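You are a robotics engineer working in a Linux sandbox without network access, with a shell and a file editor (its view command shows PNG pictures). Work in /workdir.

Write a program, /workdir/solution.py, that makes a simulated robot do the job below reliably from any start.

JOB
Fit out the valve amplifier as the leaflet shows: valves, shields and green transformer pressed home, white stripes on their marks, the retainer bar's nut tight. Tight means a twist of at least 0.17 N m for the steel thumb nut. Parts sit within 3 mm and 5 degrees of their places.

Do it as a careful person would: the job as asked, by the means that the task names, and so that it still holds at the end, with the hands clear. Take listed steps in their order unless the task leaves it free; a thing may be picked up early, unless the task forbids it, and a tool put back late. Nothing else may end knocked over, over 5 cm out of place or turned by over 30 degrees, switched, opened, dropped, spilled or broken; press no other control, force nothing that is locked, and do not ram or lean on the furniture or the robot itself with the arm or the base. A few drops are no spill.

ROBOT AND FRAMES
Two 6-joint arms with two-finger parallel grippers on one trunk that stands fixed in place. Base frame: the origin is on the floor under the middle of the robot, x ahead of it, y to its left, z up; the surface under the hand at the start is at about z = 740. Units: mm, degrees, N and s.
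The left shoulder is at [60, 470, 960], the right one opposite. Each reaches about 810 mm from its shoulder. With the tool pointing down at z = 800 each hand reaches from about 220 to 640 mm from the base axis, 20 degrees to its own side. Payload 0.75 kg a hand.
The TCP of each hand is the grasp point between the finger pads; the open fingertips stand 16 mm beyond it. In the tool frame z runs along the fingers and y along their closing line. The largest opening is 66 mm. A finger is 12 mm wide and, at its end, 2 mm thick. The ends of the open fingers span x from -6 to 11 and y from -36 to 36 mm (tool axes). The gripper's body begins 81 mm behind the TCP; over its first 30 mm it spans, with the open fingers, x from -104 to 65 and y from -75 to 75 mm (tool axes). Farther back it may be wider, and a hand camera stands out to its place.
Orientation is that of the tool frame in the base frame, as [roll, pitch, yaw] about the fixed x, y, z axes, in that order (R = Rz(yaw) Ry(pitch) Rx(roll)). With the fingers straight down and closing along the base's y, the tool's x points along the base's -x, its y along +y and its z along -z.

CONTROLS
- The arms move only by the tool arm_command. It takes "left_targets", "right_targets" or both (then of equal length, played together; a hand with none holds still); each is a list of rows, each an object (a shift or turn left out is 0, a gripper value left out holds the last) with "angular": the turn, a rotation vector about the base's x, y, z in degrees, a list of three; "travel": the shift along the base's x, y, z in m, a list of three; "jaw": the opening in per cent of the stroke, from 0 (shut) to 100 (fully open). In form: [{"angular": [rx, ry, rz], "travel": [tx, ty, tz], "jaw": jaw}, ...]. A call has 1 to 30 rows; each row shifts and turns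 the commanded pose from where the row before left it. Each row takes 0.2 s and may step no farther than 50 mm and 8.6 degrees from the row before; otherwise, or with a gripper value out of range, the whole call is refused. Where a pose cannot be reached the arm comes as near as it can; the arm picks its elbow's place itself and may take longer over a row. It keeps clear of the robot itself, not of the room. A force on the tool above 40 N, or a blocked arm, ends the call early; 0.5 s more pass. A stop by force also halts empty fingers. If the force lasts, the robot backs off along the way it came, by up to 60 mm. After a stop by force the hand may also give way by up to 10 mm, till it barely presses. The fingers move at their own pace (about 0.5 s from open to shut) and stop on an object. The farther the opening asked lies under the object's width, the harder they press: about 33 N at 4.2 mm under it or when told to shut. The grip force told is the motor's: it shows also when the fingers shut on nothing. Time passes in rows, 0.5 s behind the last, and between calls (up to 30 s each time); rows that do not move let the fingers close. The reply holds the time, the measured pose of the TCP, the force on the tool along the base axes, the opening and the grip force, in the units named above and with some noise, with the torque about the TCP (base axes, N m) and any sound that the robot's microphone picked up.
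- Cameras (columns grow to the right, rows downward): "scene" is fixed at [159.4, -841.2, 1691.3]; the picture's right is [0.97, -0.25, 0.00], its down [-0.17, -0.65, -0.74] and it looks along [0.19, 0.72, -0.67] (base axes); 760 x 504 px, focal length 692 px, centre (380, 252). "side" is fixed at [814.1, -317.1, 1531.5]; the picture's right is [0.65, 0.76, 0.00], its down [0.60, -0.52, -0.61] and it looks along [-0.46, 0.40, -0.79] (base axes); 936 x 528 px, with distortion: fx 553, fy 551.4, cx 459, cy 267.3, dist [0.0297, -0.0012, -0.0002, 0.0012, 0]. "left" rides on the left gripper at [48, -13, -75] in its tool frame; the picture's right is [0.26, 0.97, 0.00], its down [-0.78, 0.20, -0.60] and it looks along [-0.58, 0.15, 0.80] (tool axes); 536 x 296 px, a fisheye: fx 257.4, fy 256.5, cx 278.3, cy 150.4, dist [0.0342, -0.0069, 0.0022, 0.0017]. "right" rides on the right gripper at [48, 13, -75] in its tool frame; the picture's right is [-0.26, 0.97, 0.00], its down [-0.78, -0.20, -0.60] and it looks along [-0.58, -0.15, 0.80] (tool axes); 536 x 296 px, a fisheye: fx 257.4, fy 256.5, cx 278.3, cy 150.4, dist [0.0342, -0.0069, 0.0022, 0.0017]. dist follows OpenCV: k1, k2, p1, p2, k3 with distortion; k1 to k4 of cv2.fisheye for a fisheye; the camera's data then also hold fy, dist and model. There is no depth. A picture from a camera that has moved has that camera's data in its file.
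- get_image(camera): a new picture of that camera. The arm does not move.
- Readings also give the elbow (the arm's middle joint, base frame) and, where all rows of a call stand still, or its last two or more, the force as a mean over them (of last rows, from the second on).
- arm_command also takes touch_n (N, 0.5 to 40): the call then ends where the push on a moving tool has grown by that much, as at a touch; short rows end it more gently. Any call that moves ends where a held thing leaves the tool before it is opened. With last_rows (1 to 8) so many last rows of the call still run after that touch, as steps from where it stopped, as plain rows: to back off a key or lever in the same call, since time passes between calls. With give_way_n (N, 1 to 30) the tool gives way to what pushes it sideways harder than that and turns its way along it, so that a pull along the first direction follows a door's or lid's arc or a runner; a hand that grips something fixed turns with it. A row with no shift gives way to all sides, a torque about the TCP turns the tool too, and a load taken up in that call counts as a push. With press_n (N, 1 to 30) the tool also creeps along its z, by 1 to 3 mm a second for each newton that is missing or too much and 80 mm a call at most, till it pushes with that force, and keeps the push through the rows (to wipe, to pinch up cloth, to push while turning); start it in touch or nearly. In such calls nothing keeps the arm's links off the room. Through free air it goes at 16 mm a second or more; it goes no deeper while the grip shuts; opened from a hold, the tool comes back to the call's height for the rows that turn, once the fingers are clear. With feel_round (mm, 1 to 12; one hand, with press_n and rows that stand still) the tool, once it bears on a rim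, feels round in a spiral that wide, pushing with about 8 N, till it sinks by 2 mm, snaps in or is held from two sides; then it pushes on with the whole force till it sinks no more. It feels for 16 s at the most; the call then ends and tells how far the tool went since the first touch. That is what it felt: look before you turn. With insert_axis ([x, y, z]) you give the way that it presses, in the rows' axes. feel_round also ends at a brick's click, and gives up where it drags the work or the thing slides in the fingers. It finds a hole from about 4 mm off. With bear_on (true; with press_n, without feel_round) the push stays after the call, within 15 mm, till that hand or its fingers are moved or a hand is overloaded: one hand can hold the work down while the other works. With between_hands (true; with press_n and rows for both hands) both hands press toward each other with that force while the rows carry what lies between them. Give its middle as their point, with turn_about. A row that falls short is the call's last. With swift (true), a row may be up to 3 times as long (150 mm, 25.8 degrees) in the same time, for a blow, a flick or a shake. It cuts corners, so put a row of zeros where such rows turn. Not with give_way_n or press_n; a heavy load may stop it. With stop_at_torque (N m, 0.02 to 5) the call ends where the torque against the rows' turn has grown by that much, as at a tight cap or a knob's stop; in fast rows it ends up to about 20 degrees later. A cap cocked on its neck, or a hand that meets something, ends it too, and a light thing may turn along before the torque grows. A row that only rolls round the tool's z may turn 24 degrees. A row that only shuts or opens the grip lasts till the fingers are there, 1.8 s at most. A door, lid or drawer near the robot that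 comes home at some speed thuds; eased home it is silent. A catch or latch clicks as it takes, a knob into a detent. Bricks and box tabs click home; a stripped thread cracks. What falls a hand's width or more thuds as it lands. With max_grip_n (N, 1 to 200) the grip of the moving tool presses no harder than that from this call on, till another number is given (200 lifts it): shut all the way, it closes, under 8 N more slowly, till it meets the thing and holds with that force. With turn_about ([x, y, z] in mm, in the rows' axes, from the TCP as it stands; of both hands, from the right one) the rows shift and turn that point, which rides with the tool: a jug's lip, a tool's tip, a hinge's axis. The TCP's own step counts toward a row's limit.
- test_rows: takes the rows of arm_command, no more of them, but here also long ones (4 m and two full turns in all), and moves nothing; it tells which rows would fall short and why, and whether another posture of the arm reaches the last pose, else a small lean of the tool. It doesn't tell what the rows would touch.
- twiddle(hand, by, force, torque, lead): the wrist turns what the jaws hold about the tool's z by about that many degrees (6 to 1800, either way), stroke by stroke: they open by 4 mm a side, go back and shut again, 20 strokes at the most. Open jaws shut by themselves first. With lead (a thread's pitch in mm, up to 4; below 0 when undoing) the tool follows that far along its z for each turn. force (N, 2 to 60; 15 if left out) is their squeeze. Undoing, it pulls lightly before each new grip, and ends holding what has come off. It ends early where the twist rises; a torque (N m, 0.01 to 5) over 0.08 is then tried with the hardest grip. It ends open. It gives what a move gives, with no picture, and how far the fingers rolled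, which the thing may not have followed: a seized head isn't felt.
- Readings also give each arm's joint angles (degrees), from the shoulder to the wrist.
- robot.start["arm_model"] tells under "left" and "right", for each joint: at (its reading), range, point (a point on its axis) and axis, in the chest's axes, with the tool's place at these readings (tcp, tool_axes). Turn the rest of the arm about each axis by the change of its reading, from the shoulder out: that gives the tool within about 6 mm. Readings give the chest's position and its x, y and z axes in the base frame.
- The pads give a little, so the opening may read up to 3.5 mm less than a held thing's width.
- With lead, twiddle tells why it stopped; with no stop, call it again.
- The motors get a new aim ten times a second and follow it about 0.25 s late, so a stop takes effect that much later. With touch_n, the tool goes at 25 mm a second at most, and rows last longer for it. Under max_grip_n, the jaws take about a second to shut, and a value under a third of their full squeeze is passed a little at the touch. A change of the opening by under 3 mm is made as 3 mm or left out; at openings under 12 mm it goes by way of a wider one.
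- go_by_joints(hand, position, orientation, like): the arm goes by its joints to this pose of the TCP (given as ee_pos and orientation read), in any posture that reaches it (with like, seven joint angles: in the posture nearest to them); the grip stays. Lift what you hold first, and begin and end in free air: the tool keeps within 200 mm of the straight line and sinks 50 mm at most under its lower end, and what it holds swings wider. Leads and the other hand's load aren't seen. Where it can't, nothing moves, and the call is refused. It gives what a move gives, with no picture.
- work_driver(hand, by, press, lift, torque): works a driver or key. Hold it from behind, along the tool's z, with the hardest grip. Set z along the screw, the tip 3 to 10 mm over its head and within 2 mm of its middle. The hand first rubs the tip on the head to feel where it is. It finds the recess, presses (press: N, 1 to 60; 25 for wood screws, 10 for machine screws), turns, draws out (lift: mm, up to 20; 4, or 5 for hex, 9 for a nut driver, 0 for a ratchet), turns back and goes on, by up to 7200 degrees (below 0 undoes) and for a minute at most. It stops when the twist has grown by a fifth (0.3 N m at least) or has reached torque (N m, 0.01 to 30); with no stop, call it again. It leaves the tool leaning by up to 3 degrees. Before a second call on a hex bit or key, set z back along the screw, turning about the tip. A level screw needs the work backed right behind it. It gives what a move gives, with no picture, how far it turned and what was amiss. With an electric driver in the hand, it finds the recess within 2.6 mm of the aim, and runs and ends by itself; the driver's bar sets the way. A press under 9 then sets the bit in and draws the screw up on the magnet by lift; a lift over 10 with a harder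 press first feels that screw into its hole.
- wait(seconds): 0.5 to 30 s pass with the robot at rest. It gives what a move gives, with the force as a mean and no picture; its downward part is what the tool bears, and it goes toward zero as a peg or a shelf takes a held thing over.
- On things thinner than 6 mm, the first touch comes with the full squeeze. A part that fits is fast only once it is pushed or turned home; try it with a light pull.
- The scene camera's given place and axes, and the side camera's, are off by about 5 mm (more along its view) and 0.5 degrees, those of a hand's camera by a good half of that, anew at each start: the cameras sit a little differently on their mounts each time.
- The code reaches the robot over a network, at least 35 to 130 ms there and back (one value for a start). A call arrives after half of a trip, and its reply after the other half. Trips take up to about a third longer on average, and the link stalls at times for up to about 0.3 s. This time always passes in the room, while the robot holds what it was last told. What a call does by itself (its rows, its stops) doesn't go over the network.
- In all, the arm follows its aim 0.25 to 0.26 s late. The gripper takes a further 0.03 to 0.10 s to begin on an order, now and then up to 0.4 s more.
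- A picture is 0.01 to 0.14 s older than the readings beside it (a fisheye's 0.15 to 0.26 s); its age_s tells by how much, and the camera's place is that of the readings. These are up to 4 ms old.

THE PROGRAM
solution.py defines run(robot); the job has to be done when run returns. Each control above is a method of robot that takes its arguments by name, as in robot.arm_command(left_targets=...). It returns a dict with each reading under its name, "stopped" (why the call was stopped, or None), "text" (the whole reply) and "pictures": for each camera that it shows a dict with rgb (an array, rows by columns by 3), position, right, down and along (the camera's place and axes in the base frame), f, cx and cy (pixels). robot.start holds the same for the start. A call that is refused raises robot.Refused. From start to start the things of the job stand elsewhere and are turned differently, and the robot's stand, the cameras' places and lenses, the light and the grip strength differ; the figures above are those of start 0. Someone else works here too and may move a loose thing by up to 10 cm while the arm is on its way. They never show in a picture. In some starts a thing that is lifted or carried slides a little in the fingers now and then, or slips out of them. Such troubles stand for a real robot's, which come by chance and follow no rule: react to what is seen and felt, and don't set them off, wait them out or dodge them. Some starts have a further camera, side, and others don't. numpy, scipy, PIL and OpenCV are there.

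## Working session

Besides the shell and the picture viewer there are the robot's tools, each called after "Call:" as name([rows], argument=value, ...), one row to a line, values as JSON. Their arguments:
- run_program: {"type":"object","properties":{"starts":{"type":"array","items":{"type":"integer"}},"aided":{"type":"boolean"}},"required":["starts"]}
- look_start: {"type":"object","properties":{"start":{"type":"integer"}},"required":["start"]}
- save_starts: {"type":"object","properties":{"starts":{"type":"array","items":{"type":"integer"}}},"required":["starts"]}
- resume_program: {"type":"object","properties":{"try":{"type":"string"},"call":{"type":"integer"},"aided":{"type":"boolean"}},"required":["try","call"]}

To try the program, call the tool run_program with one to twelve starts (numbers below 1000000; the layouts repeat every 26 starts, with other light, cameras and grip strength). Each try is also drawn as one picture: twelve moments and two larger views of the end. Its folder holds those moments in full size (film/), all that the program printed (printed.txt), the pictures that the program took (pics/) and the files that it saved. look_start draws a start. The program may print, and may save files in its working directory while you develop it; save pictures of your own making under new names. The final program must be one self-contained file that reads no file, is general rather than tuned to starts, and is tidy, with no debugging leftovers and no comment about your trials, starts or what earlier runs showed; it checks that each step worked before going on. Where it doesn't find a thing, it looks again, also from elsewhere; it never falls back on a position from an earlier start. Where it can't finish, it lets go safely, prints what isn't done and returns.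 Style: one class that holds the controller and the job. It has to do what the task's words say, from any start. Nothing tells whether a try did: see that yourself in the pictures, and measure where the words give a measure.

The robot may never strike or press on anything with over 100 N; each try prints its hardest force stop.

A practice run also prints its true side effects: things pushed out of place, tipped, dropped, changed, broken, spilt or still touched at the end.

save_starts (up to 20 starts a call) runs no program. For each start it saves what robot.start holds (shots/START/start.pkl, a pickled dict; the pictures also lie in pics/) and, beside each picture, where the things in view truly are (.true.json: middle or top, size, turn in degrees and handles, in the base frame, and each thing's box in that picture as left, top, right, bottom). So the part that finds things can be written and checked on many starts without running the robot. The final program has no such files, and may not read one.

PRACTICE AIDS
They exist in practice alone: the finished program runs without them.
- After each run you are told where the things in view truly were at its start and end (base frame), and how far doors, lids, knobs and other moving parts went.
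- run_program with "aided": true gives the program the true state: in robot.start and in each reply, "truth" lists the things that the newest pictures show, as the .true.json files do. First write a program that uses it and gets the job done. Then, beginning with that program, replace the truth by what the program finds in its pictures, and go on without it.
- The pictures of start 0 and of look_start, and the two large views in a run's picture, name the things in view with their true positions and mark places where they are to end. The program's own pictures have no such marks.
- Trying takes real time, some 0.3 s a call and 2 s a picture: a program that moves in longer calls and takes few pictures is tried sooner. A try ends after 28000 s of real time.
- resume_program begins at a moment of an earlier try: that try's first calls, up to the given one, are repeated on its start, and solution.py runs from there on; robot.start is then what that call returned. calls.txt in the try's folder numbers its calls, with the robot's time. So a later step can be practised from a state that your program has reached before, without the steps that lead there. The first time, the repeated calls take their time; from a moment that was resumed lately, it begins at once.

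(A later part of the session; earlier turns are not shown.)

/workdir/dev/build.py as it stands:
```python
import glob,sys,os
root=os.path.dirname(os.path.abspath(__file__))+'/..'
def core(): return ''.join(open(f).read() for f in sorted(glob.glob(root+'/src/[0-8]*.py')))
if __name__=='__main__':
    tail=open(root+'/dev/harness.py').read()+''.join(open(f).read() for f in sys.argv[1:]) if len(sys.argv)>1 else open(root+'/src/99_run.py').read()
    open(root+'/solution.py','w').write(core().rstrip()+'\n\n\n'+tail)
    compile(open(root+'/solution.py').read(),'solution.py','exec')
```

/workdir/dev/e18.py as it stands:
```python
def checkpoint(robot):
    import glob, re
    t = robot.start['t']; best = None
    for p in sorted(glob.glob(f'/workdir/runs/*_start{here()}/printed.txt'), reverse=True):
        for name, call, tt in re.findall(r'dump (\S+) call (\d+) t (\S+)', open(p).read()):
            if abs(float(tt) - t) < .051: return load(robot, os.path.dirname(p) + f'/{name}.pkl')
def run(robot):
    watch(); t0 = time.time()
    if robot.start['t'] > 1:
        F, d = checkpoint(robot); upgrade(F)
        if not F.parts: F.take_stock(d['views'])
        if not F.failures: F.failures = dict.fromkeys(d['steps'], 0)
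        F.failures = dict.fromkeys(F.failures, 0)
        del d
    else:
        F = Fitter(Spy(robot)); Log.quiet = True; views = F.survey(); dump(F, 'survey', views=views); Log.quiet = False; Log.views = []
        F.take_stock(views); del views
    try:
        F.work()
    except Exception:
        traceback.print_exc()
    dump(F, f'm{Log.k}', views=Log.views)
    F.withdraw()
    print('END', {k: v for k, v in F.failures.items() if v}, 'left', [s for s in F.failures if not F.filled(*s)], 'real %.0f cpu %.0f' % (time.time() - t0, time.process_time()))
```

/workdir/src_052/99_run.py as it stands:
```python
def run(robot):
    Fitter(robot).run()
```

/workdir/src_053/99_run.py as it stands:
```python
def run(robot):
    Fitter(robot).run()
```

```bash
cd /workdir; awk '/#390 next_move/,/#431 /' runs/053_start57/printed.txt | cut -c1-210; awk '/#462 next_move/,/#537 /' runs/053_start57/printed.txt | cut -c1-210 | head -24;  awk '/#645 next_move/,/#697 /' runs/053_start57/printed.txt | cut -c1-210
```

```text
  #390 next_move(0) ==== shield (26.0, -41.0): shield at [327.,54.,740.] right merit 7.2 lean 40 head -13 h 58 aside None t 642
  #396 confirm(0) v0 score 1.20 moved [-0.3,0.3,0.5] z 740.0 tilt [0.1,0.1]
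  #402 confirm(0) v1 score 1.24 moved [-0.3,-0.2,0.3] z 740.3 tilt [-0.,0.1]
  #405 inspect(1) v2 share 0.95/0.95 change [0.,-0.7,0.,0.,-0.1] gap 27.5
  #407 inspect(1) v3 share 0.91/0.91 change [0.,0.8,0.5,-0.2,0.1] gap 27.5
  #407 sight_again(0) fit 0.91 share 0.79 n 77 off [0.,1.,0.2] [-0.1,0.1,-0.3] | true-est (tool x,y,z) [1.5,-0.5,-1.3] tilt 24 est [23.1,-0.]
  #409 inspect(1) v4 share 0.85/0.85 change [0.1,0.9,0.3,-0.1,0.] gap 27.3
  #409 sight_again(0) fit 0.85 share 0.83 n 113 off [-0.,1.,0.5] [0.2,0.2,-0.2] | true-est (tool x,y,z) [0.4,-1.3,0.] tilt 0 est [0.,0.3]
  #412 aim_over(1) [1.6,1.,10.3]
  #413 touch_down(1) [-1.5,0.,0.1]
   HEARD 415 ['heard: pop']
   SUSPECTS [('small', (26.0, -41.0))]
  #425 hop(9) True [-0.1,-0.3,-5.8]
  #427 touch_down(2) [-0.2,-0.2,0.]
  advance raised: a small valve popped out under its shield
shield: a small valve popped out under its shield
  #429 inspect(1) v5 share 0.85/0.85 change [-0.,0.9,0.3,0.4,0.1] gap 27.3
dump m9 call 429 t 709.6
  #431 inspect(1) v0 share 0.30/0.88 change [0.1,0.7,0.2,0.2,-0.] gap 27.3 SLIP [1.3,0.7,1.9]
  #462 next_move(0) ==== shield (26.0, -41.0): shield at [275.,-6.,740.] right merit 7.3 lean 40 head -234 h 58 aside None t 756
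  #465 confirm(0) v0 score 0.94 moved [-1.1,1.1,0.3] z 740.0 tilt [-0.3,0.2]
  #469 confirm(0) v1 score 1.14 moved [-0.2,-0.9,0.4] z 740.4 tilt [-0.3,0.3]
  #473 inspect(1) v2 share 0.96/0.96 change [0.1,0.4,0.4,0.,-0.] gap 27.9
  #475 inspect(1) v3 share 0.86/0.84 change [0.,0.7,-0.1,-0.3,0.] gap 27.9
  #475 sight_again(0) fit 0.84 share 0.56 n 121 off [1.1,-1.3,2.5] [-0.2,0.3,-0.5] | true-est (tool x,y,z) [-3.8,-1.,2.] tilt 11 est [11.3,1.2]
  #477 inspect(1) v4 share 0.81/0.79 change [-0.,0.6,-0.2,-0.,0.] gap 27.9
  #477 sight_again(0) fit 0.79 share 0.54 n 152 off [1.2,-1.3,2.6] [-0.3,0.5,0.3] | true-est (tool x,y,z) [-2.6,-2.,2.1] tilt 1 est [0.3,-0.5]
  #483 aim_over(4) [1.,1.1,12.8]
  #486 touch_down(3) [-1.8,0.4,-2.8]
   HEARD 497 ['heard: pop']
   SUSPECTS [('small', (26.0, -41.0))]
  #523 hop(35) True [-0.8,0.8,-5.4]
  #525 touch_down(2) [0.5,0.4,-1.]
  advance raised: a small valve popped out under its shield
shield: a small valve popped out under its shield
  #527 inspect(1) v5 share 0.89/0.89 change [-0.,0.8,0.1,0.6,0.1] gap 27.9
dump m12 call 527 t 844.0
  #529 inspect(1) v0 share 0.90/0.91 change [-0.2,-0.5,-1.,0.6,0.1] gap 27.9
  #534 touch_down(4) [1.8,-0.1,12.4]
  #537 advance(10) state vaam:822/88 lava:840/88 lava:840/88 smva:824 smva:824 smva:825 grtr:823/90
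  #645 next_move(0) ==== shield (-78.0, -41.0): shield at [271.,-146.,741.] right merit 9.4 lean 15 head -220 h 32 aside None t 1021
  #648 confirm(0) v0 score 1.01 moved [-1.4,2.6,-0.7] z 740.0 tilt [-0.2,0.]
  #654 confirm(0) v1 score 1.08 moved [0.1,-1.,0.9] z 740.8 tilt [-0.3,0.2]
  #657 inspect(1) v2 share 0.82/0.82 change [0.,0.3,0.3,0.,0.] gap 27.5
  #659 inspect(1) v3 share 0.93/0.93 change [-0.3,0.5,-0.8,-0.,0.2] gap 27.5
  #659 sight_again(0) fit 0.93 share 0.80 n 56 off [0.2,1.2,0.5] [0.4,0.3,-0.3] | true-est (tool x,y,z) [-1.,-0.7,1.] tilt 12 est [12.6,-0.9]
  #661 inspect(1) v4 share 0.84/0.81 change [-0.3,0.5,-0.5,-0.3,0.1] gap 27.5
  #661 sight_again(0) fit 0.81 share 0.70 n 93 off [-0.2,1.,0.2] [0.5,-0.2,-0.1] | true-est (tool x,y,z) [-2.6,0.6,0.2] tilt 1 est [-0.2,-0.1]
  #668 aim_over(6) [0.8,-0.1,6.8]
  #670 touch_down(2) [-0.7,1.,-0.1]
   HEARD 673 ['heard: pop']
   SUSPECTS [('small', (-78.0, -41.0))]
  #692 hop(20) True [-0.6,-0.1,-4.6]
  #695 touch_down(3) [0.6,-0.,1.9]
  advance raised: a small valve popped out under its shield
shield: a small valve popped out under its shield
  #697 inspect(1) v5 share 0.38/0.72 change [-0.1,1.3,0.9,-0.1,0.] gap 27.5 SLIP [1.2,0.9,-1.9]
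```

```bash
cd /workdir; for s in 59 60; do grep -B14 -A12 "STOPPED" runs/053_start$s/printed.txt | cut -c1-170; echo ------; done
```

```text
dump m12 call 530 t 839.4
  #530 next_move(0) ==== nut (37.0, 41.0): nut at [283.,16.,740.] left merit 7.0 lean 0 head 16 h 17 aside None t 839
  #533 confirm(0) v0 score 1.13 moved [-0.8,0.6,0.] z 739.9 tilt [0.,-0.]
  #537 confirm(0) v1 score 1.00 moved [-0.1,0.,0.1] z 740.0 tilt [0.1,-0.]
  #541 inspect(1) v2 share 0.38/0.38 change [-0.2,0.6,-0.5,-0.1,-0.] gap 24.2
  #543 inspect(1) v3 share 0.54/0.47 change [-0.1,0.1,-1.,-0.2,0.] gap 24.0
  #543 sight_again(0) fit 0.61 share 0.84 n 152 off [2.2,-0.,-0.7] [-0.2,-0.2,0.] | true-est (tool x,y,z) [1.7,-0.1,1.9] tilt 0 est [-0.4,-0.2]
  #545 inspect(1) v4 share 0.62/0.55 change [0.1,-0.4,0.,-0.3,0.] gap 24.0
  #545 sight_again(0) fit 0.73 share 0.81 n 269 off [1.5,-0.1,-0.9] [-0.3,-0.,-0.2] | true-est (tool x,y,z) [0.8,1.1,0.5] tilt 0 est [0.2,-0.1]
  #547 aim_over(1) [0.,-0.7,4.2]
  #551 touch_down(4) [-0.7,-0.4,-4.4]
  #553 touch_down(2) [0.2,-0.2,1.]
  #553 land(7) True [-0.5,-0.7,-8.]
  #554 swivel(1) -150.0 turn 15.0 off [-2.3,1.,0.4] Tz 0.07
   STOPPED 555 stopped in row 4 (left hand): the force on the tool passed its limit at 40 N (the readings
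  swivel raised: the left arm was stopped: stopped in row 4 (left hand): the force on the tool passed its limit at 40 N (the readings are from after the stop); the comman
  stroke raised: the left arm was stopped: stopped in row 4 (left hand): the force on the tool passed its limit at 40 N (the readings are from after the stop); the comman
  advance raised: the left arm was stopped: stopped in row 4 (left hand): the force on the tool passed its limit at 40 N (the readings are from after the stop); the comma
thumb nut: the left arm was stopped: stopped in row 4 (left hand): the force on the tool passed its limit at 40 N (the readings are from after the stop); the commanded po
dump m13 call 558 t 880.9
  #558 next_move(0) ==== nut (37.0, 41.0): nut at [438.,139.,897.] left merit 9.9 lean 10 head -53 h 17 aside None t 881
  #561 sight_again(0) fit 0.63 share 0.79 n 131 off [0.8,-1.4,-2.8] [-0.1,0.2,-0.2]
  #565 settle(2) MISS [0.3,-0.2,-2.9]
  #566 sight_again(0) fit 0.66 share 0.80 n 297 off [0.6,-0.8,-1.8] [-0.2,0.1,-0.2]
  #568 settle(2) MISS [0.3,0.,1.8]
  #570 swivel(1) -148.0 turn -146.8 off [-2.3,1.5,-0.9] Tz 0.07
  #578 regrip(8) 150 gap 22.8
------
  #739 swivel(1) -148.0 turn 19.8 off [0.,-0.,-0.9] Tz 0.06
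  #746 settle(1) MISS [-0.8,1.,0.3]
  #747 regrip(8) 150 gap 23.8
  #748 swivel(1) -150.0 turn -130.3 off [0.7,-0.1,-0.2] Tz 0.10
  #755 regrip(7) 150 gap 24.1
  #756 swivel(1) -150.0 turn 79.8 off [-0.4,0.2,-0.2] Tz 0.08
  #763 regrip(7) 150 gap 24.5
  #764 swivel(1) -150.0 turn -70.1 off [-0.2,-0.2,-0.4] Tz 0.04
  #771 regrip(7) 150 gap 23.0
  #772 swivel(1) -150.0 turn 140.4 off [-0.2,0.3,-0.4] Tz 0.06
  #780 regrip(8) 146 gap 23.8
  #781 swivel(1) -136.0 turn 4.5 off [0.4,-0.,-0.2] Tz 0.04
  #789 regrip(8) 138 gap 23.0
  #790 swivel(1) -128.0 turn -123.6 off [-0.2,-0.2,-0.5] Tz 0.04
   STOPPED 791 stopped in row 3 (left hand): the force on the tool passed its limit at 40 N (the readings
  swivel raised: the left arm was stopped: stopped in row 3 (left hand): the force on the tool passed its limit at 40 N (the readings are from after the stop); the comman
  stroke raised: the left arm was stopped: stopped in row 3 (left hand): the force on the tool passed its limit at 40 N (the readings are from after the stop); the comman
  advance raised: the left arm was stopped: stopped in row 3 (left hand): the force on the tool passed its limit at 40 N (the readings are from after the stop); the comma
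thumb nut: the left arm was stopped: stopped in row 3 (left hand): the force on the tool passed its limit at 40 N (the readings are from after the stop); the commanded po
dump m16 call 794 t 1301.8
  #794 next_move(0) ==== nut (37.0, 41.0): nut at [492.,142.,890.] left merit 4.5 lean 5 head -5 h 17 aside None t 1302
  #798 sight_again(0) fit 0.52 share 0.64 n 58 off [1.2,0.7,-1.8] [0.,0.2,0.1]
  #801 sight_again(0) fit 0.44 share 0.70 n 140 off [-0.3,0.3,-1.2] [0.1,0.4,0.]
  #805 swivel(1) -150.0 turn 79.8 off [-0.6,-0.5,-0.6] Tz 0.06
  #806 swivel(1) -44.0 turn 35.8 off [-0.5,0.4,-0.3] Tz 0.05
  #816 regrip(10) 150 gap 24.1
  #817 swivel(1) -120.0 turn -84.1 off [-0.4,-0.3,-0.5] Tz 0.14
------
```

```bash
cd /workdir/dev; export PYTHONPATH=$PYTHONPATH:.; python3 build.py e18.py; cd ..; python3 -c "import solution"
```

```text
(no output)
```

Call:
run_program(starts=[80,88,91,93,94,96,98,99,100,101,102,103], aided=true)

```text
start 80: the program ran to its end; ended at 1171 s after 689 calls; force stops 0; side effects: none; picture: runs/054_start80/film.png
truly, at the start (base frame, mm): valve amplifier middle [445.0, 156.0, 822.0], turned -89.0 degrees; retainer bar middle [312.0, -29.0, 756.0], turned -100.0 degrees; large valve middle [493.0, -62.0, 798.0], turned -127.0 degrees; large valve middle [568.0, -65.0, 798.0], turned -42.0 degrees; small valve middle [294.0, 184.0, 768.0], turned -124.0 degrees; small valve middle [376.0, -21.0, 768.0], turned 171.0 degrees; small valve middle [267.0, -33.0, 768.0], turned -159.0 degrees; green transformer middle [559.0, 168.0, 770.0], turned 176.0 degrees; valve shield middle [325.0, 134.0, 773.0], turned -92.0 degrees; valve shield middle [273.0, 99.0, 773.0], turned 140.0 degrees; valve shield middle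 [607.0, 78.0, 773.0], turned 80.0 degrees; steel thumb nut middle [427.0, 303.0, 747.0], turned -64.0 degrees; wooden rest middle [312.0, -29.0, 746.0], turned -10.0 degrees; orange block middle [410.0, 363.0, 765.0], turned -94.0 degrees; valve rack middle [494.0, -32.0, 751.0], turned -92.0 degrees; orange block middle [490.0, 363.0, 765.0], turned -88.0 degrees
truly, at the end (base frame, mm): valve amplifier middle [445.0, 156.0, 822.0], turned -89.0 degrees; retainer bar middle [486.0, 120.0, 888.0], turned -89.0 degrees; large valve middle [485.0, 157.0, 839.0], turned -92.0 degrees; large valve middle [486.0, 82.0, 840.0], turned -90.0 degrees; small valve middle [403.0, 181.0, 824.0], turned -161.0 degrees; small valve middle [403.0, 129.0, 824.0], turned 100.0 degrees; small valve middle [402.0, 233.0, 824.0], turned -57.0 degrees; green transformer middle [404.0, 75.0, 823.0], turned -87.0 degrees; valve shield middle [403.0, 181.0, 823.0], turned 166.0 degrees; valve shield middle [402.0, 233.0, 823.0], turned -156.0 degrees; valve shield middle [403.0, 129.0, 823.0], turned 36.0 degrees; steel thumb nut middle [486.0, 119.0, 899.0], turned -52.0 degrees; teal block middle [410.0, 437.0, 777.0], turned -98.0 degrees; tall brown block middle [490.0, 437.0, 790.0], turned -97.0 degrees; orange block middle [410.0, 363.0, 765.0], turned -94.0 degrees; short cream block middle [330.0, 437.0, 752.0], turned -97.0 degrees
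(2) [0.2,-0.,1.2]
  #545 land(6) True [1.,-0.5,-7.8]
  #546 swivel(1) -140.0 turn -12.8 off [-0.9,0.7,-0.6] Tz 0.06
  #553 regrip(7) 150 gap 24.3
  #554 swivel(1) -148.0 turn -160.7 off [1.1,-0.6,-0.9] Tz 0.05
  #562 regrip(8) 150 gap 24.3
  #563 swivel(1) -150.0 turn 49.3 off [-0.7,0.2,-0.9] Tz 0.02
  #571 regrip(8) 150 gap 24.3
  #572 swivel(1) -150.0 turn -100.7 off [0.6,-0.,-1.2] Tz 0.06
  #581 regrip(9) 150 gap 24.3
  #582 swivel(1) -150.0 turn 109.3 off [0.1,-0.4,-0.7] Tz 0.04
  #590 regrip(8) 150 gap 22.7
  #591 swivel(1) -150.0 turn -41.0 off [-0.5,0.2,-0.9] Tz 0.04
  #598 regrip(7) 150 gap 24.3
  #599 swivel(1) -150.0 turn 169.1 off [0.3,-0.1,-1.2] Tz 0.06
  #608 regrip(9) 150 gap 24.3
  #609 swivel(1) -150.0 turn 18.8 off [0.3,-0.,-1.] Tz 0.06
  #618 regrip(9) 150 gap 24.3
  #619 swivel(1) -150.0 turn -130.9 off [-0.4,0.1,-0.6] Tz 0.06
  #626 regrip(7) 150 gap 22.7
  #627 swivel(1) -150.0 turn 79.4 off [0.3,0.1,-0.7] Tz 0.06
  #634 regrip(7) 150 gap 24.3
  #635 swivel(1) -140.0 turn -60.5 off [-0.2,-0.1,-0.8] Tz 0.04
  #642 regrip(7) 138 gap 24.0
  #643 swivel(1) -150.0 turn 149.8 off [1.5,-0.4,-0.6] Tz 0.04
  #650 regrip(7) 150 gap 24.3
  #651 swivel(1) -150.0 turn 0.0 off [-0.3,0.5,-1.] Tz 0.05
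  #658 regrip(7) 150 gap 24.3
  #659 swivel(1) -128.0 turn -127.7 off [-0.4,0.4,-1.3] Tz 0.07
  #660 swivel(1) -24.0 turn -151.5 off [-1.8,0.8,-0.7] Tz 0.06
  #668 regrip(8) 150 gap 24.3
  #669 swivel(1) -132.0 turn 77.0 off [2.,-0.7,-0.9] Tz 0.07
  #670 swivel(1) -20.0 turn 57.1 off [0.6,-0.6,-1.1] Tz 0.03
  #678 settle(1) MISS [-1.2,-0.3,-1.2]
  #679 regrip(9) 150 gap 24.3
  swivel raised: the left arm was stopped: stopped in row 17 (left hand): the torque grew by the amount asked; the commanded pose is now the measured one
  #680 stroke(1) STOP stopped in row 17 (left hand): the torque grew by the amount asked; the commanded pose is now the measured one turned -87 -128.0 turn -30.3 off [1.,1.8,-0.7] Tz -0.36
  swivel raised: the left arm was stopped: stopped in row 3 (left hand): the torque grew by the amount asked; the commanded pose is now the measured one
  #681 stroke(1) STOP stopped in row 3 (left hand): the torque grew by the amount asked; the commanded pose is now the measured one turned -5 -60.0 turn -35.1 off [0.3,0.4,-0.9] Tz -0.30
  #684 advance(163) state vaam:822/-89 reba:888/-89 lava:839/-92 lava:840/-90 smva:824 smva:824 smva:824 grtr:823/-87 vash:823 vash:823 vash:823 stnu:899
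dump m12 call 684 t 1162.2
END {} left [] real 1931 cpu 81

start 88: the program ran to its end; ended at 1857 s after 1206 calls; force stops 0; side effects: none; picture: runs/054_start88/film.png
truly, at the start (base frame, mm): valve amplifier middle [549.0, -38.0, 822.0], turned -13.0 degrees; retainer bar middle [338.0, -291.0, 756.0], turned -81.0 degrees; large valve middle [631.0, -175.0, 787.0], turned 78.0 degrees; large valve middle [676.0, -246.0, 787.0], turned -70.0 degrees; small valve middle [371.0, -89.0, 768.0], turned 80.0 degrees; small valve middle [395.0, -356.0, 768.0], turned 85.0 degrees; small valve middle [373.0, -201.0, 768.0], turned -169.0 degrees; green transformer middle [458.0, -338.0, 781.0], turned -62.0 degrees; valve shield middle [368.0, 19.0, 773.0], turned 147.0 degrees; valve shield middle [369.0, -39.0, 773.0], turned -131.0 degrees; valve shield middle [310.0, -26.0, 773.0], turned 146.0 degrees; steel thumb nut middle [476.0, -170.0, 747.0], turned -20.0 degrees; wooden rest middle [338.0, -291.0, 746.0], turned 9.0 degrees; short cream block middle [380.0, 113.0, 752.0], turned -90.0 degrees; valve rack middle [531.0, -304.0, 751.0], turned -87.0 degrees; short cream block middle [380.0, 187.0, 752.0], turned -97.0 degrees
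truly, at the end (base frame, mm): valve amplifier middle [549.0, -37.0, 822.0], turned -13.0 degrees; retainer bar middle [593.0, -7.0, 888.0], turned -13.0 degrees; large valve middle [630.0, -15.0, 840.0], turned -13.0 degrees; large valve middle [558.0, 2.0, 840.0], turned -13.0 degrees; small valve middle [463.0, -60.0, 824.0], turned -11.0 degrees; small valve middle [565.0, -84.0, 824.0], turned -52.0 degrees; small valve middle [514.0, -72.0, 824.0], turned -137.0 degrees; green transformer middle [617.0, -96.0, 823.0], turned -11.0 degrees; valve shield middle [514.0, -72.0, 823.0], turned 104.0 degrees; valve shield middle [565.0, -84.0, 823.0], turned -125.0 degrees; valve shield middle [463.0, -60.0, 823.0], turned 35.0 degrees; steel thumb nut middle [594.0, -6.0, 899.0], turned -10.0 degrees; teal block middle [460.0, 473.0, 777.0], turned -89.0 degrees; short cream block middle [380.0, 473.0, 752.0], turned -93.0 degrees; wooden rest middle [338.0, -291.0, 746.0], turned 9.0 degrees; mixer faceplate middle [515.0, -475.0, 751.0], turned -88.0 degrees
 24.3
  #1039 swivel(1) -64.0 turn -160.3 off [-0.1,0.4,0.3] Tz 0.25
  #1048 settle(2) MISS [1.,-1.3,-1.2]
  #1049 settle(1) MISS [0.7,-0.3,-1.9]
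  #1050 regrip(11) 64 gap 23.2
  #1051 swivel(1) -64.0 turn 135.5 off [0.1,0.2,0.] Tz 0.22
  #1060 regrip(9) 64 gap 24.3
  #1061 swivel(1) -64.0 turn 71.4 off [0.2,0.3,-0.1] Tz 0.17
  #1071 regrip(10) 64 gap 23.6
  #1072 swivel(1) -64.0 turn 7.0 off [0.3,-0.2,-0.3] Tz 0.23
  #1084 regrip(12) 64 gap 24.3
  #1085 swivel(1) -60.0 turn -53.4 off [-0.2,0.1,-0.6] Tz 0.18
  #1094 regrip(9) 60 gap 23.9
  #1095 swivel(1) -60.0 turn -113.4 off [-1.2,-0.1,0.3] Tz 0.19
  #1104 regrip(9) 60 gap 24.3
  #1105 swivel(1) -60.0 turn -173.8 off [-1.5,0.,-0.2] Tz 0.15
  #1114 settle(2) MISS [-0.7,-1.2,-2.6]
  #1117 regrip(12) 64 gap 24.3
  #1118 swivel(1) -64.0 turn 121.9 off [0.2,0.2,-0.6] Tz 0.24
  #1124 settle(1) MISS [-1.,1.9,2.1]
  #1129 regrip(11) 64 gap 22.8
  #1130 swivel(1) -64.0 turn 57.7 off [0.2,0.2,-0.2] Tz 0.20
  #1138 regrip(8) 64 gap 24.3
  #1139 swivel(1) -64.0 turn -6.3 off [0.,0.3,-0.3] Tz 0.22
  #1145 settle(1) MISS [1.5,1.5,5.3]
  #1150 regrip(11) 64 gap 22.8
  #1151 swivel(1) -64.0 turn -69.7 off [-0.2,0.1,-0.1] Tz 0.25
  #1161 regrip(10) 64 gap 24.3
  #1162 swivel(1) -64.0 turn -134.0 off [-0.1,0.3,0.] Tz 0.24
  #1172 settle(3) MISS [0.8,-1.3,-0.8]
  #1173 regrip(11) 64 gap 22.8
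  #1174 swivel(1) -64.0 turn 161.9 off [0.2,0.,-0.5] Tz -0.02
  #1184 settle(2) MISS [-1.1,-1.1,0.7]
  #1187 regrip(13) 64 gap 24.3
  #1188 swivel(1) -64.0 turn 98.4 off [0.9,0.1,-0.] Tz 0.25
  #1196 regrip(8) 64 gap 24.3
  swivel raised: the right arm was stopped: stopped in row 7 (right hand): the torque grew by the amount asked; the commanded pose is now the measured one
  #1197 stroke(1) STOP stopped in row 7 (right hand): the torque grew by the amount asked; the commanded pose is now the measured one turned -34 -64.0 turn 64.9 off [-0.2,-0.5,-0.4] Tz -0.18
  swivel raised: the right arm was stopped: stopped in row 3 (right hand): the torque grew by the amount asked; the commanded pose is now the measured one
  #1198 stroke(1) STOP stopped in row 3 (right hand): the torque grew by the amount asked; the commanded pose is now the measured one turned -4 -28.0 turn 61.3 off [0.6,0.2,-0.6] Tz -0.37
  #1201 advance(432) state vaam:822/-13 reba:888/-13 lava:840/-13 lava:840/-13 smva:824 smva:824 smva:824 grtr:823/-11 vash:823 vash:823 vash:823 stnu:899
dump m16 call 1201 t 1849.0
END {('large', (74.0, 41.0)): 1} left [] real 2810 cpu 114

start 91: the program ran to its end; ended at 1817 s after 1199 calls; force stops 0; side effects: none; picture: runs/054_start91/film.png
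truly, at the start (base frame, mm): valve amplifier middle [510.0, 13.0, 822.0], turned -86.0 degrees; retainer bar middle [363.0, -177.0, 756.0], turned -84.0 degrees; large valve middle [308.0, -193.0, 787.0], turned 169.0 degrees; large valve middle [587.0, -227.0, 798.0], turned -41.0 degrees; small valve middle [301.0, -115.0, 768.0], turned 108.0 degrees; small valve middle [640.0, -214.0, 768.0], turned -173.0 degrees; small valve middle [340.0, -88.0, 768.0], turned -109.0 degrees; green transformer middle [437.0, -224.0, 781.0], turned -66.0 degrees; valve shield middle [326.0, 175.0, 773.0], turned -114.0 degrees; valve shield middle [380.0, 14.0, 773.0], turned 105.0 degrees; valve shield middle [365.0, 108.0, 773.0], turned 118.0 degrees; steel thumb nut middle [430.0, 161.0, 747.0], turned 93.0 degrees; short cream block middle [380.0, 213.0, 752.0], turned -90.0 degrees; orange block middle [460.0, 213.0, 765.0], turned -94.0 degrees; short cream block middle [380.0, 287.0, 752.0], turned -97.0 degrees; teal block middle [460.0, 287.0, 777.0], turned -98.0 degrees
truly, at the end (base frame, mm): valve amplifier middle [510.0, 13.0, 822.0], turned -86.0 degrees; retainer bar middle [553.0, -21.0, 888.0], turned -86.0 degrees; large valve middle [555.0, -58.0, 840.0], turned -86.0 degrees; large valve middle [550.0, 16.0, 840.0], turned -88.0 degrees; small valve middle [462.0, 88.0, 824.0], turned 119.0 degrees; small valve middle [470.0, -16.0, 824.0], turned -164.0 degrees; small valve middle [466.0, 36.0, 824.0], turned -97.0 degrees; green transformer middle [474.0, -70.0, 823.0], turned -85.0 degrees; valve shield middle [463.0, 88.0, 823.0], turned 167.0 degrees; valve shield middle [470.0, -16.0, 823.0], turned 166.0 degrees; valve shield middle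 [466.0, 36.0, 823.0], turned 15.0 degrees; steel thumb nut middle [553.0, -21.0, 899.0], turned -118.0 degrees; teal block middle [460.0, 573.0, 777.0], turned -89.0 degrees; teal block middle [460.0, 287.0, 777.0], turned -98.0 degrees; short cream block middle [380.0, 287.0, 752.0], turned -97.0 degrees; tall brown block middle [540.0, 287.0, 790.0], turned -97.0 degrees
settle(1) MISS [0.2,-0.1,2.6]
  #1024 regrip(12) 68 gap 22.9
  #1025 swivel(1) -68.0 turn 55.2 off [0.2,0.,0.4] Tz 0.13
  #1036 regrip(11) 68 gap 24.5
  #1037 swivel(1) -68.0 turn -12.7 off [0.2,-0.2,0.3] Tz 0.21
  #1046 regrip(9) 68 gap 22.9
  #1047 swivel(1) -68.0 turn -80.8 off [0.4,0.,0.4] Tz 0.22
  #1057 regrip(10) 72 gap 24.2
  #1058 swivel(1) -72.0 turn -153.7 off [0.5,-0.1,0.5] Tz 0.20
  #1067 regrip(9) 72 gap 24.2
  #1068 swivel(1) -72.0 turn 134.1 off [0.2,-0.,0.5] Tz 0.20
  #1078 regrip(10) 72 gap 22.9
  #1079 swivel(1) -68.0 turn 65.8 off [0.3,-0.2,0.5] Tz 0.18
  #1087 settle(1) MISS [-0.3,0.3,2.]
  #1088 regrip(9) 68 gap 24.5
  #1089 swivel(1) -68.0 turn -2.2 off [0.,0.,0.8] Tz 0.25
  #1098 regrip(9) 68 gap 22.9
  #1099 swivel(1) -68.0 turn -70.3 off [0.2,0.,0.4] Tz 0.19
  #1109 regrip(10) 68 gap 24.5
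  #1110 swivel(1) -68.0 turn -138.8 off [0.3,-0.1,0.5] Tz 0.16
  #1119 regrip(9) 68 gap 22.9
  #1120 swivel(1) -68.0 turn 152.6 off [0.2,0.1,0.4] Tz 0.16
  #1131 regrip(11) 72 gap 24.2
  #1132 swivel(1) -72.0 turn 80.0 off [0.1,-0.2,0.6] Tz 0.17
  #1142 settle(2) MISS [1.5,-0.2,-1.4]
  #1143 regrip(11) 72 gap 24.2
  #1144 swivel(1) -72.0 turn 7.5 off [-1.,-0.1,0.7] Tz 0.19
  #1152 settle(1) MISS [-1.6,-0.5,-1.4]
  #1154 settle(2) MISS [-1.1,1.,-0.4]
  #1155 regrip(11) 72 gap 24.2
  #1156 swivel(1) -68.0 turn -60.6 off [0.5,-0.2,0.3] Tz 0.18
  #1168 regrip(12) 68 gap 23.9
  #1169 swivel(1) -72.0 turn -133.0 off [-0.9,-0.2,0.6] Tz 0.24
  #1179 regrip(10) 72 gap 24.2
  swivel raised: the right arm was stopped: stopped in row 12 (right hand): the torque grew by the amount asked; the commanded pose is now the measured one
  #1180 stroke(1) STOP stopped in row 12 (right hand): the torque grew by the amount asked; the commanded pose is now the measured one turned -62 -72.0 turn 164.7 off [-1.8,-0.6,0.1] Tz -0.28
  #1189 settle(1) MISS [0.5,0.1,1.9]
  #1190 regrip(10) 60 gap 23.9
  swivel raised: the right arm was stopped: stopped in row 4 (right hand): the torque grew by the amount asked; the commanded pose is now the measured one
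  #1191 stroke(1) STOP stopped in row 4 (right hand): the torque grew by the amount asked; the commanded pose is now the measured one turned -14 -64.0 turn 150.5 off [-0.1,-0.8,0.1] Tz -0.24
  #1194 advance(395) state vaam:822/-86 reba:888/-86 lava:840/-86 lava:840/-88 smva:824 smva:824 smva:824 grtr:823/-85 vash:823 vash:823 vash:823 stnu:899
dump m15 call 1194 t 1809.4
END {('bar', (37.0, 41.0)): 2} left [] real 2672 cpu 88

start 93: the program ran to its end; ended at 1467 s after 989 calls; force stops 0; side effects: va rest tipped; va rest on the floor; va bar on the floor; picture: runs/054_start93/film.png
truly, at the start (base frame, mm): valve amplifier middle [571.0, -11.0, 822.0], turned -174.0 degrees; retainer bar middle [341.0, -229.0, 756.0], turned -97.0 degrees; large valve middle [661.0, -315.0, 787.0], turned -13.0 degrees; large valve middle [530.0, -165.0, 787.0], turned 105.0 degrees; small valve middle [382.0, -224.0, 750.0], turned 128.0 degrees; small valve middle [596.0, -355.0, 768.0], turned 103.0 degrees; small valve middle [311.0, -224.0, 768.0], turned -75.0 degrees; green transformer middle [427.0, -178.0, 770.0], turned 164.0 degrees; valve shield middle [625.0, -143.0, 773.0], turned -33.0 degrees; valve shield middle [350.0, 32.0, 773.0], turned -131.0 degrees; valve shield middle [404.0, -89.0, 773.0], turned -117.0 degrees; steel thumb nut middle [350.0, -102.0, 747.0], turned -91.0 degrees; wooden rest middle [340.0, -229.0, 746.0], turned -10.0 degrees; short cream block middle [380.0, 113.0, 752.0], turned -90.0 degrees; valve rack middle [518.0, -281.0, 751.0], turned -90.0 degrees; orange block middle [460.0, 113.0, 765.0], turned -94.0 degrees
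truly, at the end (base frame, mm): valve amplifier middle [571.0, -11.0, 822.0], turned -174.0 degrees; retainer bar middle [243.0, -148.0, 4.0], turned -113.0 degrees; large valve middle [502.0, -59.0, 840.0], turned -174.0 degrees; large valve middle [575.0, -51.0, 840.0], turned -174.0 degrees; small valve middle [541.0, 28.0, 824.0], turned 141.0 degrees; small valve middle [644.0, 39.0, 824.0], turned -35.0 degrees; small valve middle [593.0, 33.0, 824.0], turned 134.0 degrees; green transformer middle [487.0, 22.0, 823.0], turned -174.0 degrees; valve shield middle [541.0, 28.0, 823.0], turned -60.0 degrees; valve shield middle [593.0, 33.0, 823.0], turned -56.0 degrees; valve shield middle [644.0, 39.0, 823.0], turned -61.0 degrees; steel thumb nut middle [350.0, -102.0, 747.0], turned -91.0 degrees; teal block middle [460.0, 473.0, 777.0], turned -88.0 degrees; short cream block middle [380.0, 473.0, 752.0], turned -93.0 degrees; mixer faceplate middle [515.0, -475.0, 751.0], turned -88.0 degrees; dowelled board middle [530.0, 330.0, 755.0], turned -90.0 degrees
d -96 h 10 aside None t 1037
  #632 confirm(0) v0 score -0.03 moved [0.,0.,0.] z 752.0 tilt [-0.,-0.2]
  advance raised: a retainer bar is not where it was
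retainer bar: a retainer bar is not where it was
dump m15 call 633 t 1049.7
  #705 confirm(0) v31 score 1.12 moved [0.,-0.2,-0.7] z 738.6 tilt [0.1,0.1]
  #705 look_again(72) nut[347.,-103.,739.]1.12
  next_move raised: it is not to be seen
  advance raised: it is not to be seen
retainer bar: it is not to be seen
dump m16 call 705 t 1136.4
  #761 confirm(0) v20 score 1.12 moved [0.1,0.3,0.6] z 739.3 tilt [0.,-0.1]
  #761 look_again(56) nut[347.,-103.,739.]1.12
  next_move raised: it is not to be seen
  advance raised: it is not to be seen
retainer bar: it is not to be seen
dump m17 call 761 t 1201.2
  #817 confirm(0) v21 score 1.11 moved [-0.1,-0.1,0.1] z 739.3 tilt [0.1,-0.]
  #817 look_again(56) nut[347.,-103.,739.]1.11
  next_move raised: it is not to be seen
  advance raised: it is not to be seen
retainer bar: it is not to be seen
dump m18 call 817 t 1265.5
  #873 confirm(0) v21 score 1.17 moved [0.2,-0.1,-0.4] z 738.9 tilt [0.,0.]
  #873 look_again(56) nut[347.,-103.,739.]1.17
  next_move raised: it is not to be seen
  advance raised: it is not to be seen
retainer bar: it is not to be seen
dump m19 call 873 t 1330.0
  #929 confirm(0) v20 score 1.15 moved [-0.1,0.2,0.1] z 739.0 tilt [-0.,-0.1]
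  #929 look_again(56) nut[347.,-103.,739.]1.15
  next_move raised: it is not to be seen
  advance raised: it is not to be seen
retainer bar: it is not to be seen
dump m20 call 929 t 1394.7
  #985 confirm(0) v21 score 1.10 moved [0.1,-0.1,0.3] z 739.3 tilt [0.,-0.]
  #985 look_again(56) nut[347.,-103.,739.]1.10
  next_move raised: it is not to be seen
  advance raised: it is not to be seen
retainer bar: it is not to be seen
Traceback (most recent call last):
  File "solution.py", line 2471, in run
    F.work()
    ~~~~~~^^
  File "solution.py", line 2160, in work
    self.advance(*step)
    ~~~~~~~~~~~~^^^^^^^
  File "solution.py", line 2365, in g
    n = getattr(self.robot, 'n', 0); st = before(self, *a, **k) if before else None
                                          ~~~~~~^^^^^^^^^^^^^^^
  File "solution.py", line 2423, in pre
    if sum(F.failures.values()) > Log.cap: raise RuntimeError('cap')
                                           ^^^^^^^^^^^^^^^^^^^^^^^^^
RuntimeError: cap
dump m21 call 985 t 1458.9
END {('bar', (37.0, 41.0)): 7} left [('bar', (37.0, 41.0)), ('nut', (37.0, 41.0))] real 2374 cpu 184

start 94: the program ran to its end; ended at 1466 s after 871 calls; force stops 0; side effects: none; picture: runs/054_start94/film.png
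truly, at the start (base frame, mm): valve amplifier middle [558.0, 61.0, 822.0], turned -176.0 degrees; retainer bar middle [335.0, -151.0, 756.0], turned -91.0 degrees; large valve middle [679.0, -112.0, 787.0], turned -72.0 degrees; large valve middle [585.0, -235.0, 798.0], turned -39.0 degrees; small valve middle [382.0, -96.0, 768.0], turned -56.0 degrees; small valve middle [304.0, -79.0, 768.0], turned -124.0 degrees; small valve middle [682.0, -213.0, 768.0], turned 58.0 degrees; green transformer middle [321.0, 102.0, 770.0], turned 35.0 degrees; valve shield middle [400.0, 147.0, 773.0], turned -53.0 degrees; valve shield middle [324.0, 27.0, 773.0], turned -68.0 degrees; valve shield middle [318.0, 216.0, 773.0], turned -62.0 degrees; steel thumb nut middle [375.0, 28.0, 747.0], turned 131.0 degrees; wooden rest middle [335.0, -151.0, 746.0], turned -1.0 degrees; valve rack middle [509.0, -206.0, 751.0], turned -89.0 degrees; mixer faceplate middle [515.0, -375.0, 751.0], turned -88.0 degrees; short cream block middle [380.0, 213.0, 752.0], turned -90.0 degrees
truly, at the end (base frame, mm): valve amplifier middle [558.0, 61.0, 822.0], turned -176.0 degrees; retainer bar middle [524.0, 18.0, 888.0], turned 4.0 degrees; large valve middle [487.0, 16.0, 840.0], turned -175.0 degrees; large valve middle [561.0, 21.0, 840.0], turned -178.0 degrees; small valve middle [581.0, 105.0, 824.0], turned -49.0 degrees; small valve middle [529.0, 101.0, 824.0], turned -105.0 degrees; small valve middle [633.0, 109.0, 824.0], turned 127.0 degrees; green transformer middle [475.0, 98.0, 823.0], turned -175.0 degrees; valve shield middle [633.0, 109.0, 823.0], turned -84.0 degrees; valve shield middle [581.0, 105.0, 823.0], turned 7.0 degrees; valve shield middle [529.0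, 101.0, 823.0], turned 16.0 degrees; steel thumb nut middle [524.0, 19.0, 899.0], turned 54.0 degrees; teal block middle [460.0, 287.0, 777.0], turned -98.0 degrees; teal block middle [460.0, 573.0, 777.0], turned -89.0 degrees; short cream block middle [380.0, 287.0, 752.0], turned -97.0 degrees; tall brown block middle [540.0, 287.0, 790.0], turned -97.0 degrees
rip(8) 84 gap 22.7
  #725 swivel(1) -84.0 turn -168.8 off [-0.1,0.2,-0.2] Tz 0.22
  #733 regrip(8) 84 gap 22.9
  #734 swivel(1) -84.0 turn 107.2 off [-0.2,-0.3,-0.7] Tz 0.19
  #743 regrip(9) 84 gap 22.9
  #744 swivel(1) -84.0 turn 23.1 off [0.4,-0.5,-0.3] Tz 0.20
  #753 regrip(9) 84 gap 22.9
  #754 swivel(1) -84.0 turn -61.1 off [-0.2,-0.3,-0.4] Tz 0.22
  #763 settle(1) MISS [0.4,1.3,-2.6]
  #765 regrip(11) 84 gap 23.0
  #766 swivel(1) -84.0 turn -145.0 off [-0.2,-0.4,-0.6] Tz 0.16
  #775 regrip(9) 84 gap 22.7
  #776 swivel(1) -84.0 turn 131.5 off [-0.,0.,-0.6] Tz 0.19
  #784 regrip(8) 84 gap 22.7
  #785 swivel(1) -84.0 turn 47.5 off [0.1,0.4,-0.6] Tz 0.09
  #793 settle(1) MISS [-1.4,-0.5,-2.3]
  #795 regrip(10) 84 gap 22.7
  #796 swivel(1) -84.0 turn -36.5 off [-0.3,0.1,-0.3] Tz 0.23
  #804 regrip(8) 84 gap 22.7
  #805 swivel(1) -84.0 turn -120.5 off [-0.,-0.2,-0.4] Tz 0.23
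  #816 regrip(11) 84 gap 22.7
  #817 swivel(1) -84.0 turn 155.0 off [0.3,-0.3,-0.6] Tz 0.20
  #829 regrip(12) 84 gap 22.9
  #830 swivel(1) -84.0 turn 70.8 off [0.,0.,-0.7] Tz 0.11
  #838 regrip(8) 84 gap 22.9
  #839 swivel(1) -84.0 turn -13.9 off [0.2,-0.2,-0.8] Tz 0.19
  #851 settle(3) MISS [-0.3,0.2,-2.2]
  #852 regrip(13) 84 gap 23.8
  swivel raised: the left arm was stopped: stopped in row 14 (left hand): the torque grew by the amount asked; the commanded pose is now the measured one
  #853 stroke(1) STOP stopped in row 14 (left hand): the torque grew by the amount asked; the commanded pose is now the measured one turned -73 -80.0 turn -86.4 off [-0.3,0.7,-0.8] Tz -0.29
  #861 regrip(8) 72 gap 24.3
  swivel raised: the left arm was stopped: stopped in row 7 (left hand): the torque grew by the amount asked; the commanded pose is now the measured one
  #862 stroke(1) STOP stopped in row 7 (left hand): the torque grew by the amount asked; the commanded pose is now the measured one turned -28 -80.0 turn -114.0 off [-1.7,1.2,-0.9] Tz -0.37
  swivel raised: the left arm was stopped: stopped in row 3 (left hand): the torque grew by the amount asked; the commanded pose is now the measured one
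  #863 stroke(1) STOP stopped in row 3 (left hand): the torque grew by the amount asked; the commanded pose is now the measured one turned -4 -52.0 turn -118.1 off [-1.1,1.1,-0.7] Tz -0.20
  #866 advance(284) state vaam:822/-176 reba:888/4 lava:840/-175 lava:840/-178 smva:824 smva:824 smva:824 grtr:823/-175 vash:823 vash:823 vash:823 stnu:899
dump m14 call 866 t 1458.6
END {} left [] real 2320 cpu 95

start 96: the program ran to its end; ended at 1129 s after 715 calls; force stops 3, the hardest at 40 N; side effects: none; picture: runs/054_start96/film.png
truly, at the start (base frame, mm): valve amplifier middle [436.0, 163.0, 822.0], turned -88.0 degrees; retainer bar middle [307.0, -28.0, 756.0], turned -83.0 degrees; large valve middle [622.0, 44.0, 787.0], turned -12.0 degrees; large valve middle [543.0, -61.0, 798.0], turned -40.0 degrees; small valve middle [300.0, 294.0, 768.0], turned -100.0 degrees; small valve middle [338.0, 37.0, 750.0], turned 60.0 degrees; small valve middle [608.0, -51.0, 768.0], turned 105.0 degrees; green transformer middle [257.0, 25.0, 770.0], turned 86.0 degrees; valve shield middle [559.0, 59.0, 773.0], turned 106.0 degrees; valve shield middle [562.0, 206.0, 773.0], turned 44.0 degrees; valve shield middle [472.0, 313.0, 773.0], turned -85.0 degrees; steel thumb nut middle [289.0, 154.0, 747.0], turned 12.0 degrees; wooden rest middle [307.0, -28.0, 746.0], turned 1.0 degrees; valve rack middle [468.0, -31.0, 751.0], turned -90.0 degrees; mixer faceplate middle [465.0, -225.0, 751.0], turned -88.0 degrees; short cream block middle [330.0, 363.0, 752.0], turned -90.0 degrees
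truly, at the end (base frame, mm): valve amplifier middle [436.0, 163.0, 822.0], turned -88.0 degrees; retainer bar middle [477.0, 127.0, 888.0], turned -89.0 degrees; large valve middle [478.0, 90.0, 840.0], turned -88.0 degrees; large valve middle [476.0, 164.0, 840.0], turned -88.0 degrees; small valve middle [394.0, 136.0, 824.0], turned -67.0 degrees; small valve middle [392.0, 240.0, 824.0], turned -152.0 degrees; small valve middle [393.0, 188.0, 824.0], turned 166.0 degrees; green transformer middle [396.0, 82.0, 822.0], turned -87.0 degrees; valve shield middle [392.0, 240.0, 823.0], turned -150.0 degrees; valve shield middle [394.0, 136.0, 823.0], turned 83.0 degrees; valve shield middle [393.0, 188.0, 823.0], turned -62.0 degrees; steel thumb nut middle [477.0, 127.0, 904.0], turned -113.0 degrees; teal block middle [410.0, 437.0, 777.0], turned -98.0 degrees; tall brown block middle [490.0, 437.0, 790.0], turned -97.0 degrees; orange block middle [410.0, 363.0, 765.0], turned -94.0 degrees; short cream block middle [330.0, 437.0, 752.0], turned -97.0 degrees
at 40 N (the reading
  swivel raised: the left arm was stopped: stopped in row 19 (left hand): the force on the tool passed its limit at 40 N (the readings are from after the stop); the commanded pose is now the measured one
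  stroke raised: the left arm was stopped: stopped in row 19 (left hand): the force on the tool passed its limit at 40 N (the readings are from after the stop); the commanded pose is now the measured one
  advance raised: the left arm was stopped: stopped in row 19 (left hand): the force on the tool passed its limit at 40 N (the readings are from after the stop); the commanded pose is now the measured one
thumb nut: the left arm was stopped: stopped in row 19 (left hand): the force on the tool passed its limit at 40 N (the readings are from after the stop); the commanded pose is now the measured one
   STOPPED 706 stopped in row 5 (left hand): the force on the tool passed its limit at 40 N (the readings
thumb nut: the left arm was stopped: stopped in row 5 (left hand): the force on the tool passed its limit at 40 N (the readings are from after the stop); the commanded pose is now the measured one
   STOPPED 707 stopped in row 5 (left hand): the force on the tool passed its limit at 40 N (the readings
thumb nut: the left arm was stopped: stopped in row 5 (left hand): the force on the tool passed its limit at 40 N (the readings are from after the stop); the commanded pose is now the measured one
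   STOPPED 708 stopped in row 5 (left hand): the held thing left the tool; the commanded pose is now the 
thumb nut: the left arm was stopped: stopped in row 5 (left hand): the held thing left the tool; the commanded pose is now the measured one
  inspect raised: the thumb nut slipped out of the fingers
thumb nut: the thumb nut slipped out of the fingers
Traceback (most recent call last):
  File "solution.py", line 2471, in run
    F.work()
    ~~~~~~^^
  File "solution.py", line 2160, in work
    self.advance(*step)
    ~~~~~~~~~~~~^^^^^^^
  File "solution.py", line 2365, in g
    n = getattr(self.robot, 'n', 0); st = before(self, *a, **k) if before else None
                                          ~~~~~~^^^^^^^^^^^^^^^
  File "solution.py", line 2423, in pre
    if sum(F.failures.values()) > Log.cap: raise RuntimeError('cap')
                                           ^^^^^^^^^^^^^^^^^^^^^^^^^
RuntimeError: cap
dump m16 call 710 t 1118.0
END {('large', (74.0, 41.0)): 2, ('nut', (37.0, 41.0)): 5} left [('nut', (37.0, 41.0))] real 1852 cpu 150

start 98: the program ran to its end; ended at 1599 s after 976 calls; force stops 0; side effects: none; picture: runs/054_start98/film.png
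truly, at the start (base frame, mm): valve amplifier middle [450.0, 81.0, 822.0], turned -94.0 degrees; retainer bar middle [301.0, -131.0, 756.0], turned -70.0 degrees; large valve middle [595.0, -19.0, 787.0], turned 80.0 degrees; large valve middle [541.0, -162.0, 798.0], turned -42.0 degrees; small valve middle [609.0, -123.0, 768.0], turned 8.0 degrees; small valve middle [309.0, 203.0, 768.0], turned -16.0 degrees; small valve middle [614.0, -188.0, 768.0], turned -179.0 degrees; green transformer middle [391.0, -157.0, 781.0], turned -67.0 degrees; valve shield middle [581.0, 160.0, 773.0], turned 138.0 degrees; valve shield middle [302.0, 106.0, 773.0], turned -89.0 degrees; valve shield middle [269.0, 155.0, 773.0], turned -100.0 degrees; steel thumb nut middle [320.0, 15.0, 747.0], turned -46.0 degrees; wooden rest middle [301.0, -131.0, 746.0], turned 20.0 degrees; valve rack middle [467.0, -129.0, 751.0], turned -92.0 degrees; short cream block middle [330.0, 263.0, 752.0], turned -90.0 degrees; orange block middle [410.0, 263.0, 765.0], turned -94.0 degrees
truly, at the end (base frame, mm): valve amplifier middle [450.0, 81.0, 822.0], turned -94.0 degrees; retainer bar middle [489.0, 42.0, 888.0], turned -93.0 degrees; large valve middle [485.0, 5.0, 840.0], turned -94.0 degrees; large valve middle [490.0, 79.0, 840.0], turned -93.0 degrees; small valve middle [414.0, 162.0, 824.0], turned 34.0 degrees; small valve middle [410.0, 110.0, 824.0], turned 17.0 degrees; small valve middle [407.0, 58.0, 824.0], turned 105.0 degrees; green transformer middle [403.0, 4.0, 823.0], turned -92.0 degrees; valve shield middle [407.0, 58.0, 823.0], turned 141.0 degrees; valve shield middle [414.0, 162.0, 823.0], turned -108.0 degrees; valve shield middle [410.0, 110.0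, 823.0], turned -37.0 degrees; steel thumb nut middle [488.0, 42.0, 899.0], turned -116.0 degrees; teal block middle [410.0, 337.0, 777.0], turned -98.0 degrees; tall brown block middle [490.0, 337.0, 790.0], turned -97.0 degrees; dowelled board middle [480.0, 480.0, 755.0], turned -90.0 degrees; open mixer middle [475.0, -540.0, 770.0], turned -90.0 degrees
(1) -100.0 turn -58.4 off [-0.3,-0.6,-0.2] Tz 0.17
  #808 regrip(10) 104 gap 23.0
  #809 swivel(1) -104.0 turn -161.9 off [0.1,0.2,-0.2] Tz 0.18
  #818 regrip(9) 104 gap 24.2
  #819 swivel(1) -104.0 turn 94.9 off [-0.1,1.8,-0.2] Tz 0.19
  #827 regrip(8) 104 gap 24.4
  #828 swivel(1) -108.0 turn -12.8 off [-0.,-0.7,-0.2] Tz 0.19
  #838 regrip(10) 108 gap 23.7
  #839 swivel(1) -108.0 turn -120.7 off [0.1,-1.1,-0.1] Tz 0.16
  #850 regrip(11) 108 gap 24.4
  #851 swivel(1) -108.0 turn 131.4 off [0.2,0.3,0.3] Tz 0.13
  #859 settle(2) MISS [-1.1,-0.9,-1.1]
  #860 regrip(9) 108 gap 23.7
  #861 swivel(1) -108.0 turn 23.8 off [0.2,0.1,-0.] Tz 0.13
  #869 regrip(8) 108 gap 23.9
  #870 swivel(1) -108.0 turn -83.8 off [0.2,1.2,-0.1] Tz 0.16
  #878 regrip(8) 108 gap 24.6
  #879 swivel(1) -108.0 turn 168.0 off [-0.2,-1.,-0.2] Tz 0.17
  #888 regrip(9) 108 gap 23.0
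  #889 swivel(1) -108.0 turn 60.4 off [-0.4,0.2,-0.] Tz 0.09
  #898 regrip(9) 108 gap 24.4
  #899 swivel(1) -108.0 turn -47.6 off [0.2,0.4,-0.] Tz 0.18
  #907 settle(1) MISS [-0.4,0.4,1.8]
  #908 regrip(9) 108 gap 23.7
  #909 swivel(1) -108.0 turn -155.3 off [0.,0.3,-0.2] Tz 0.20
  #919 regrip(10) 104 gap 24.2
  #920 swivel(1) -104.0 turn 100.9 off [0.2,1.9,0.1] Tz 0.17
  #930 regrip(10) 108 gap 24.6
  #931 swivel(1) -108.0 turn -6.9 off [-0.2,-0.7,-0.2] Tz 0.17
  #940 regrip(9) 108 gap 22.8
  #941 swivel(1) -108.0 turn -114.5 off [-0.,0.1,-0.1] Tz 0.18
  #953 regrip(12) 104 gap 24.4
  #954 swivel(1) -104.0 turn 141.1 off [0.1,-0.2,-0.1] Tz 0.09
  #966 regrip(12) 108 gap 24.2
  swivel raised: the left arm was stopped: stopped in row 17 (left hand): the torque grew by the amount asked; the commanded pose is now the measured one
  #967 stroke(1) STOP stopped in row 17 (left hand): the torque grew by the amount asked; the commanded pose is now the measured one turned -88 -108.0 turn 52.9 off [0.1,-0.6,-0.] Tz -0.13
  swivel raised: the left arm was stopped: stopped in row 3 (left hand): the torque grew by the amount asked; the commanded pose is now the measured one
  #968 stroke(1) STOP stopped in row 3 (left hand): the torque grew by the amount asked; the commanded pose is now the measured one turned -4 -20.0 turn 48.5 off [0.2,-1.2,-0.1] Tz -0.16
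  #971 advance(244) state vaam:822/-94 reba:888/-93 lava:840/-94 lava:840/-93 smva:824 smva:824 smva:824 grtr:823/-92 vash:823 vash:823 vash:823 stnu:899
dump m18 call 971 t 1591.5
END {('large', (74.0, 41.0)): 2, ('shield', (-26.0, -41.0)): 1} left [] real 2425 cpu 105

start 99: the program ran to its end; ended at 1348 s after 879 calls; force stops 0; side effects: none; picture: runs/054_start99/film.png
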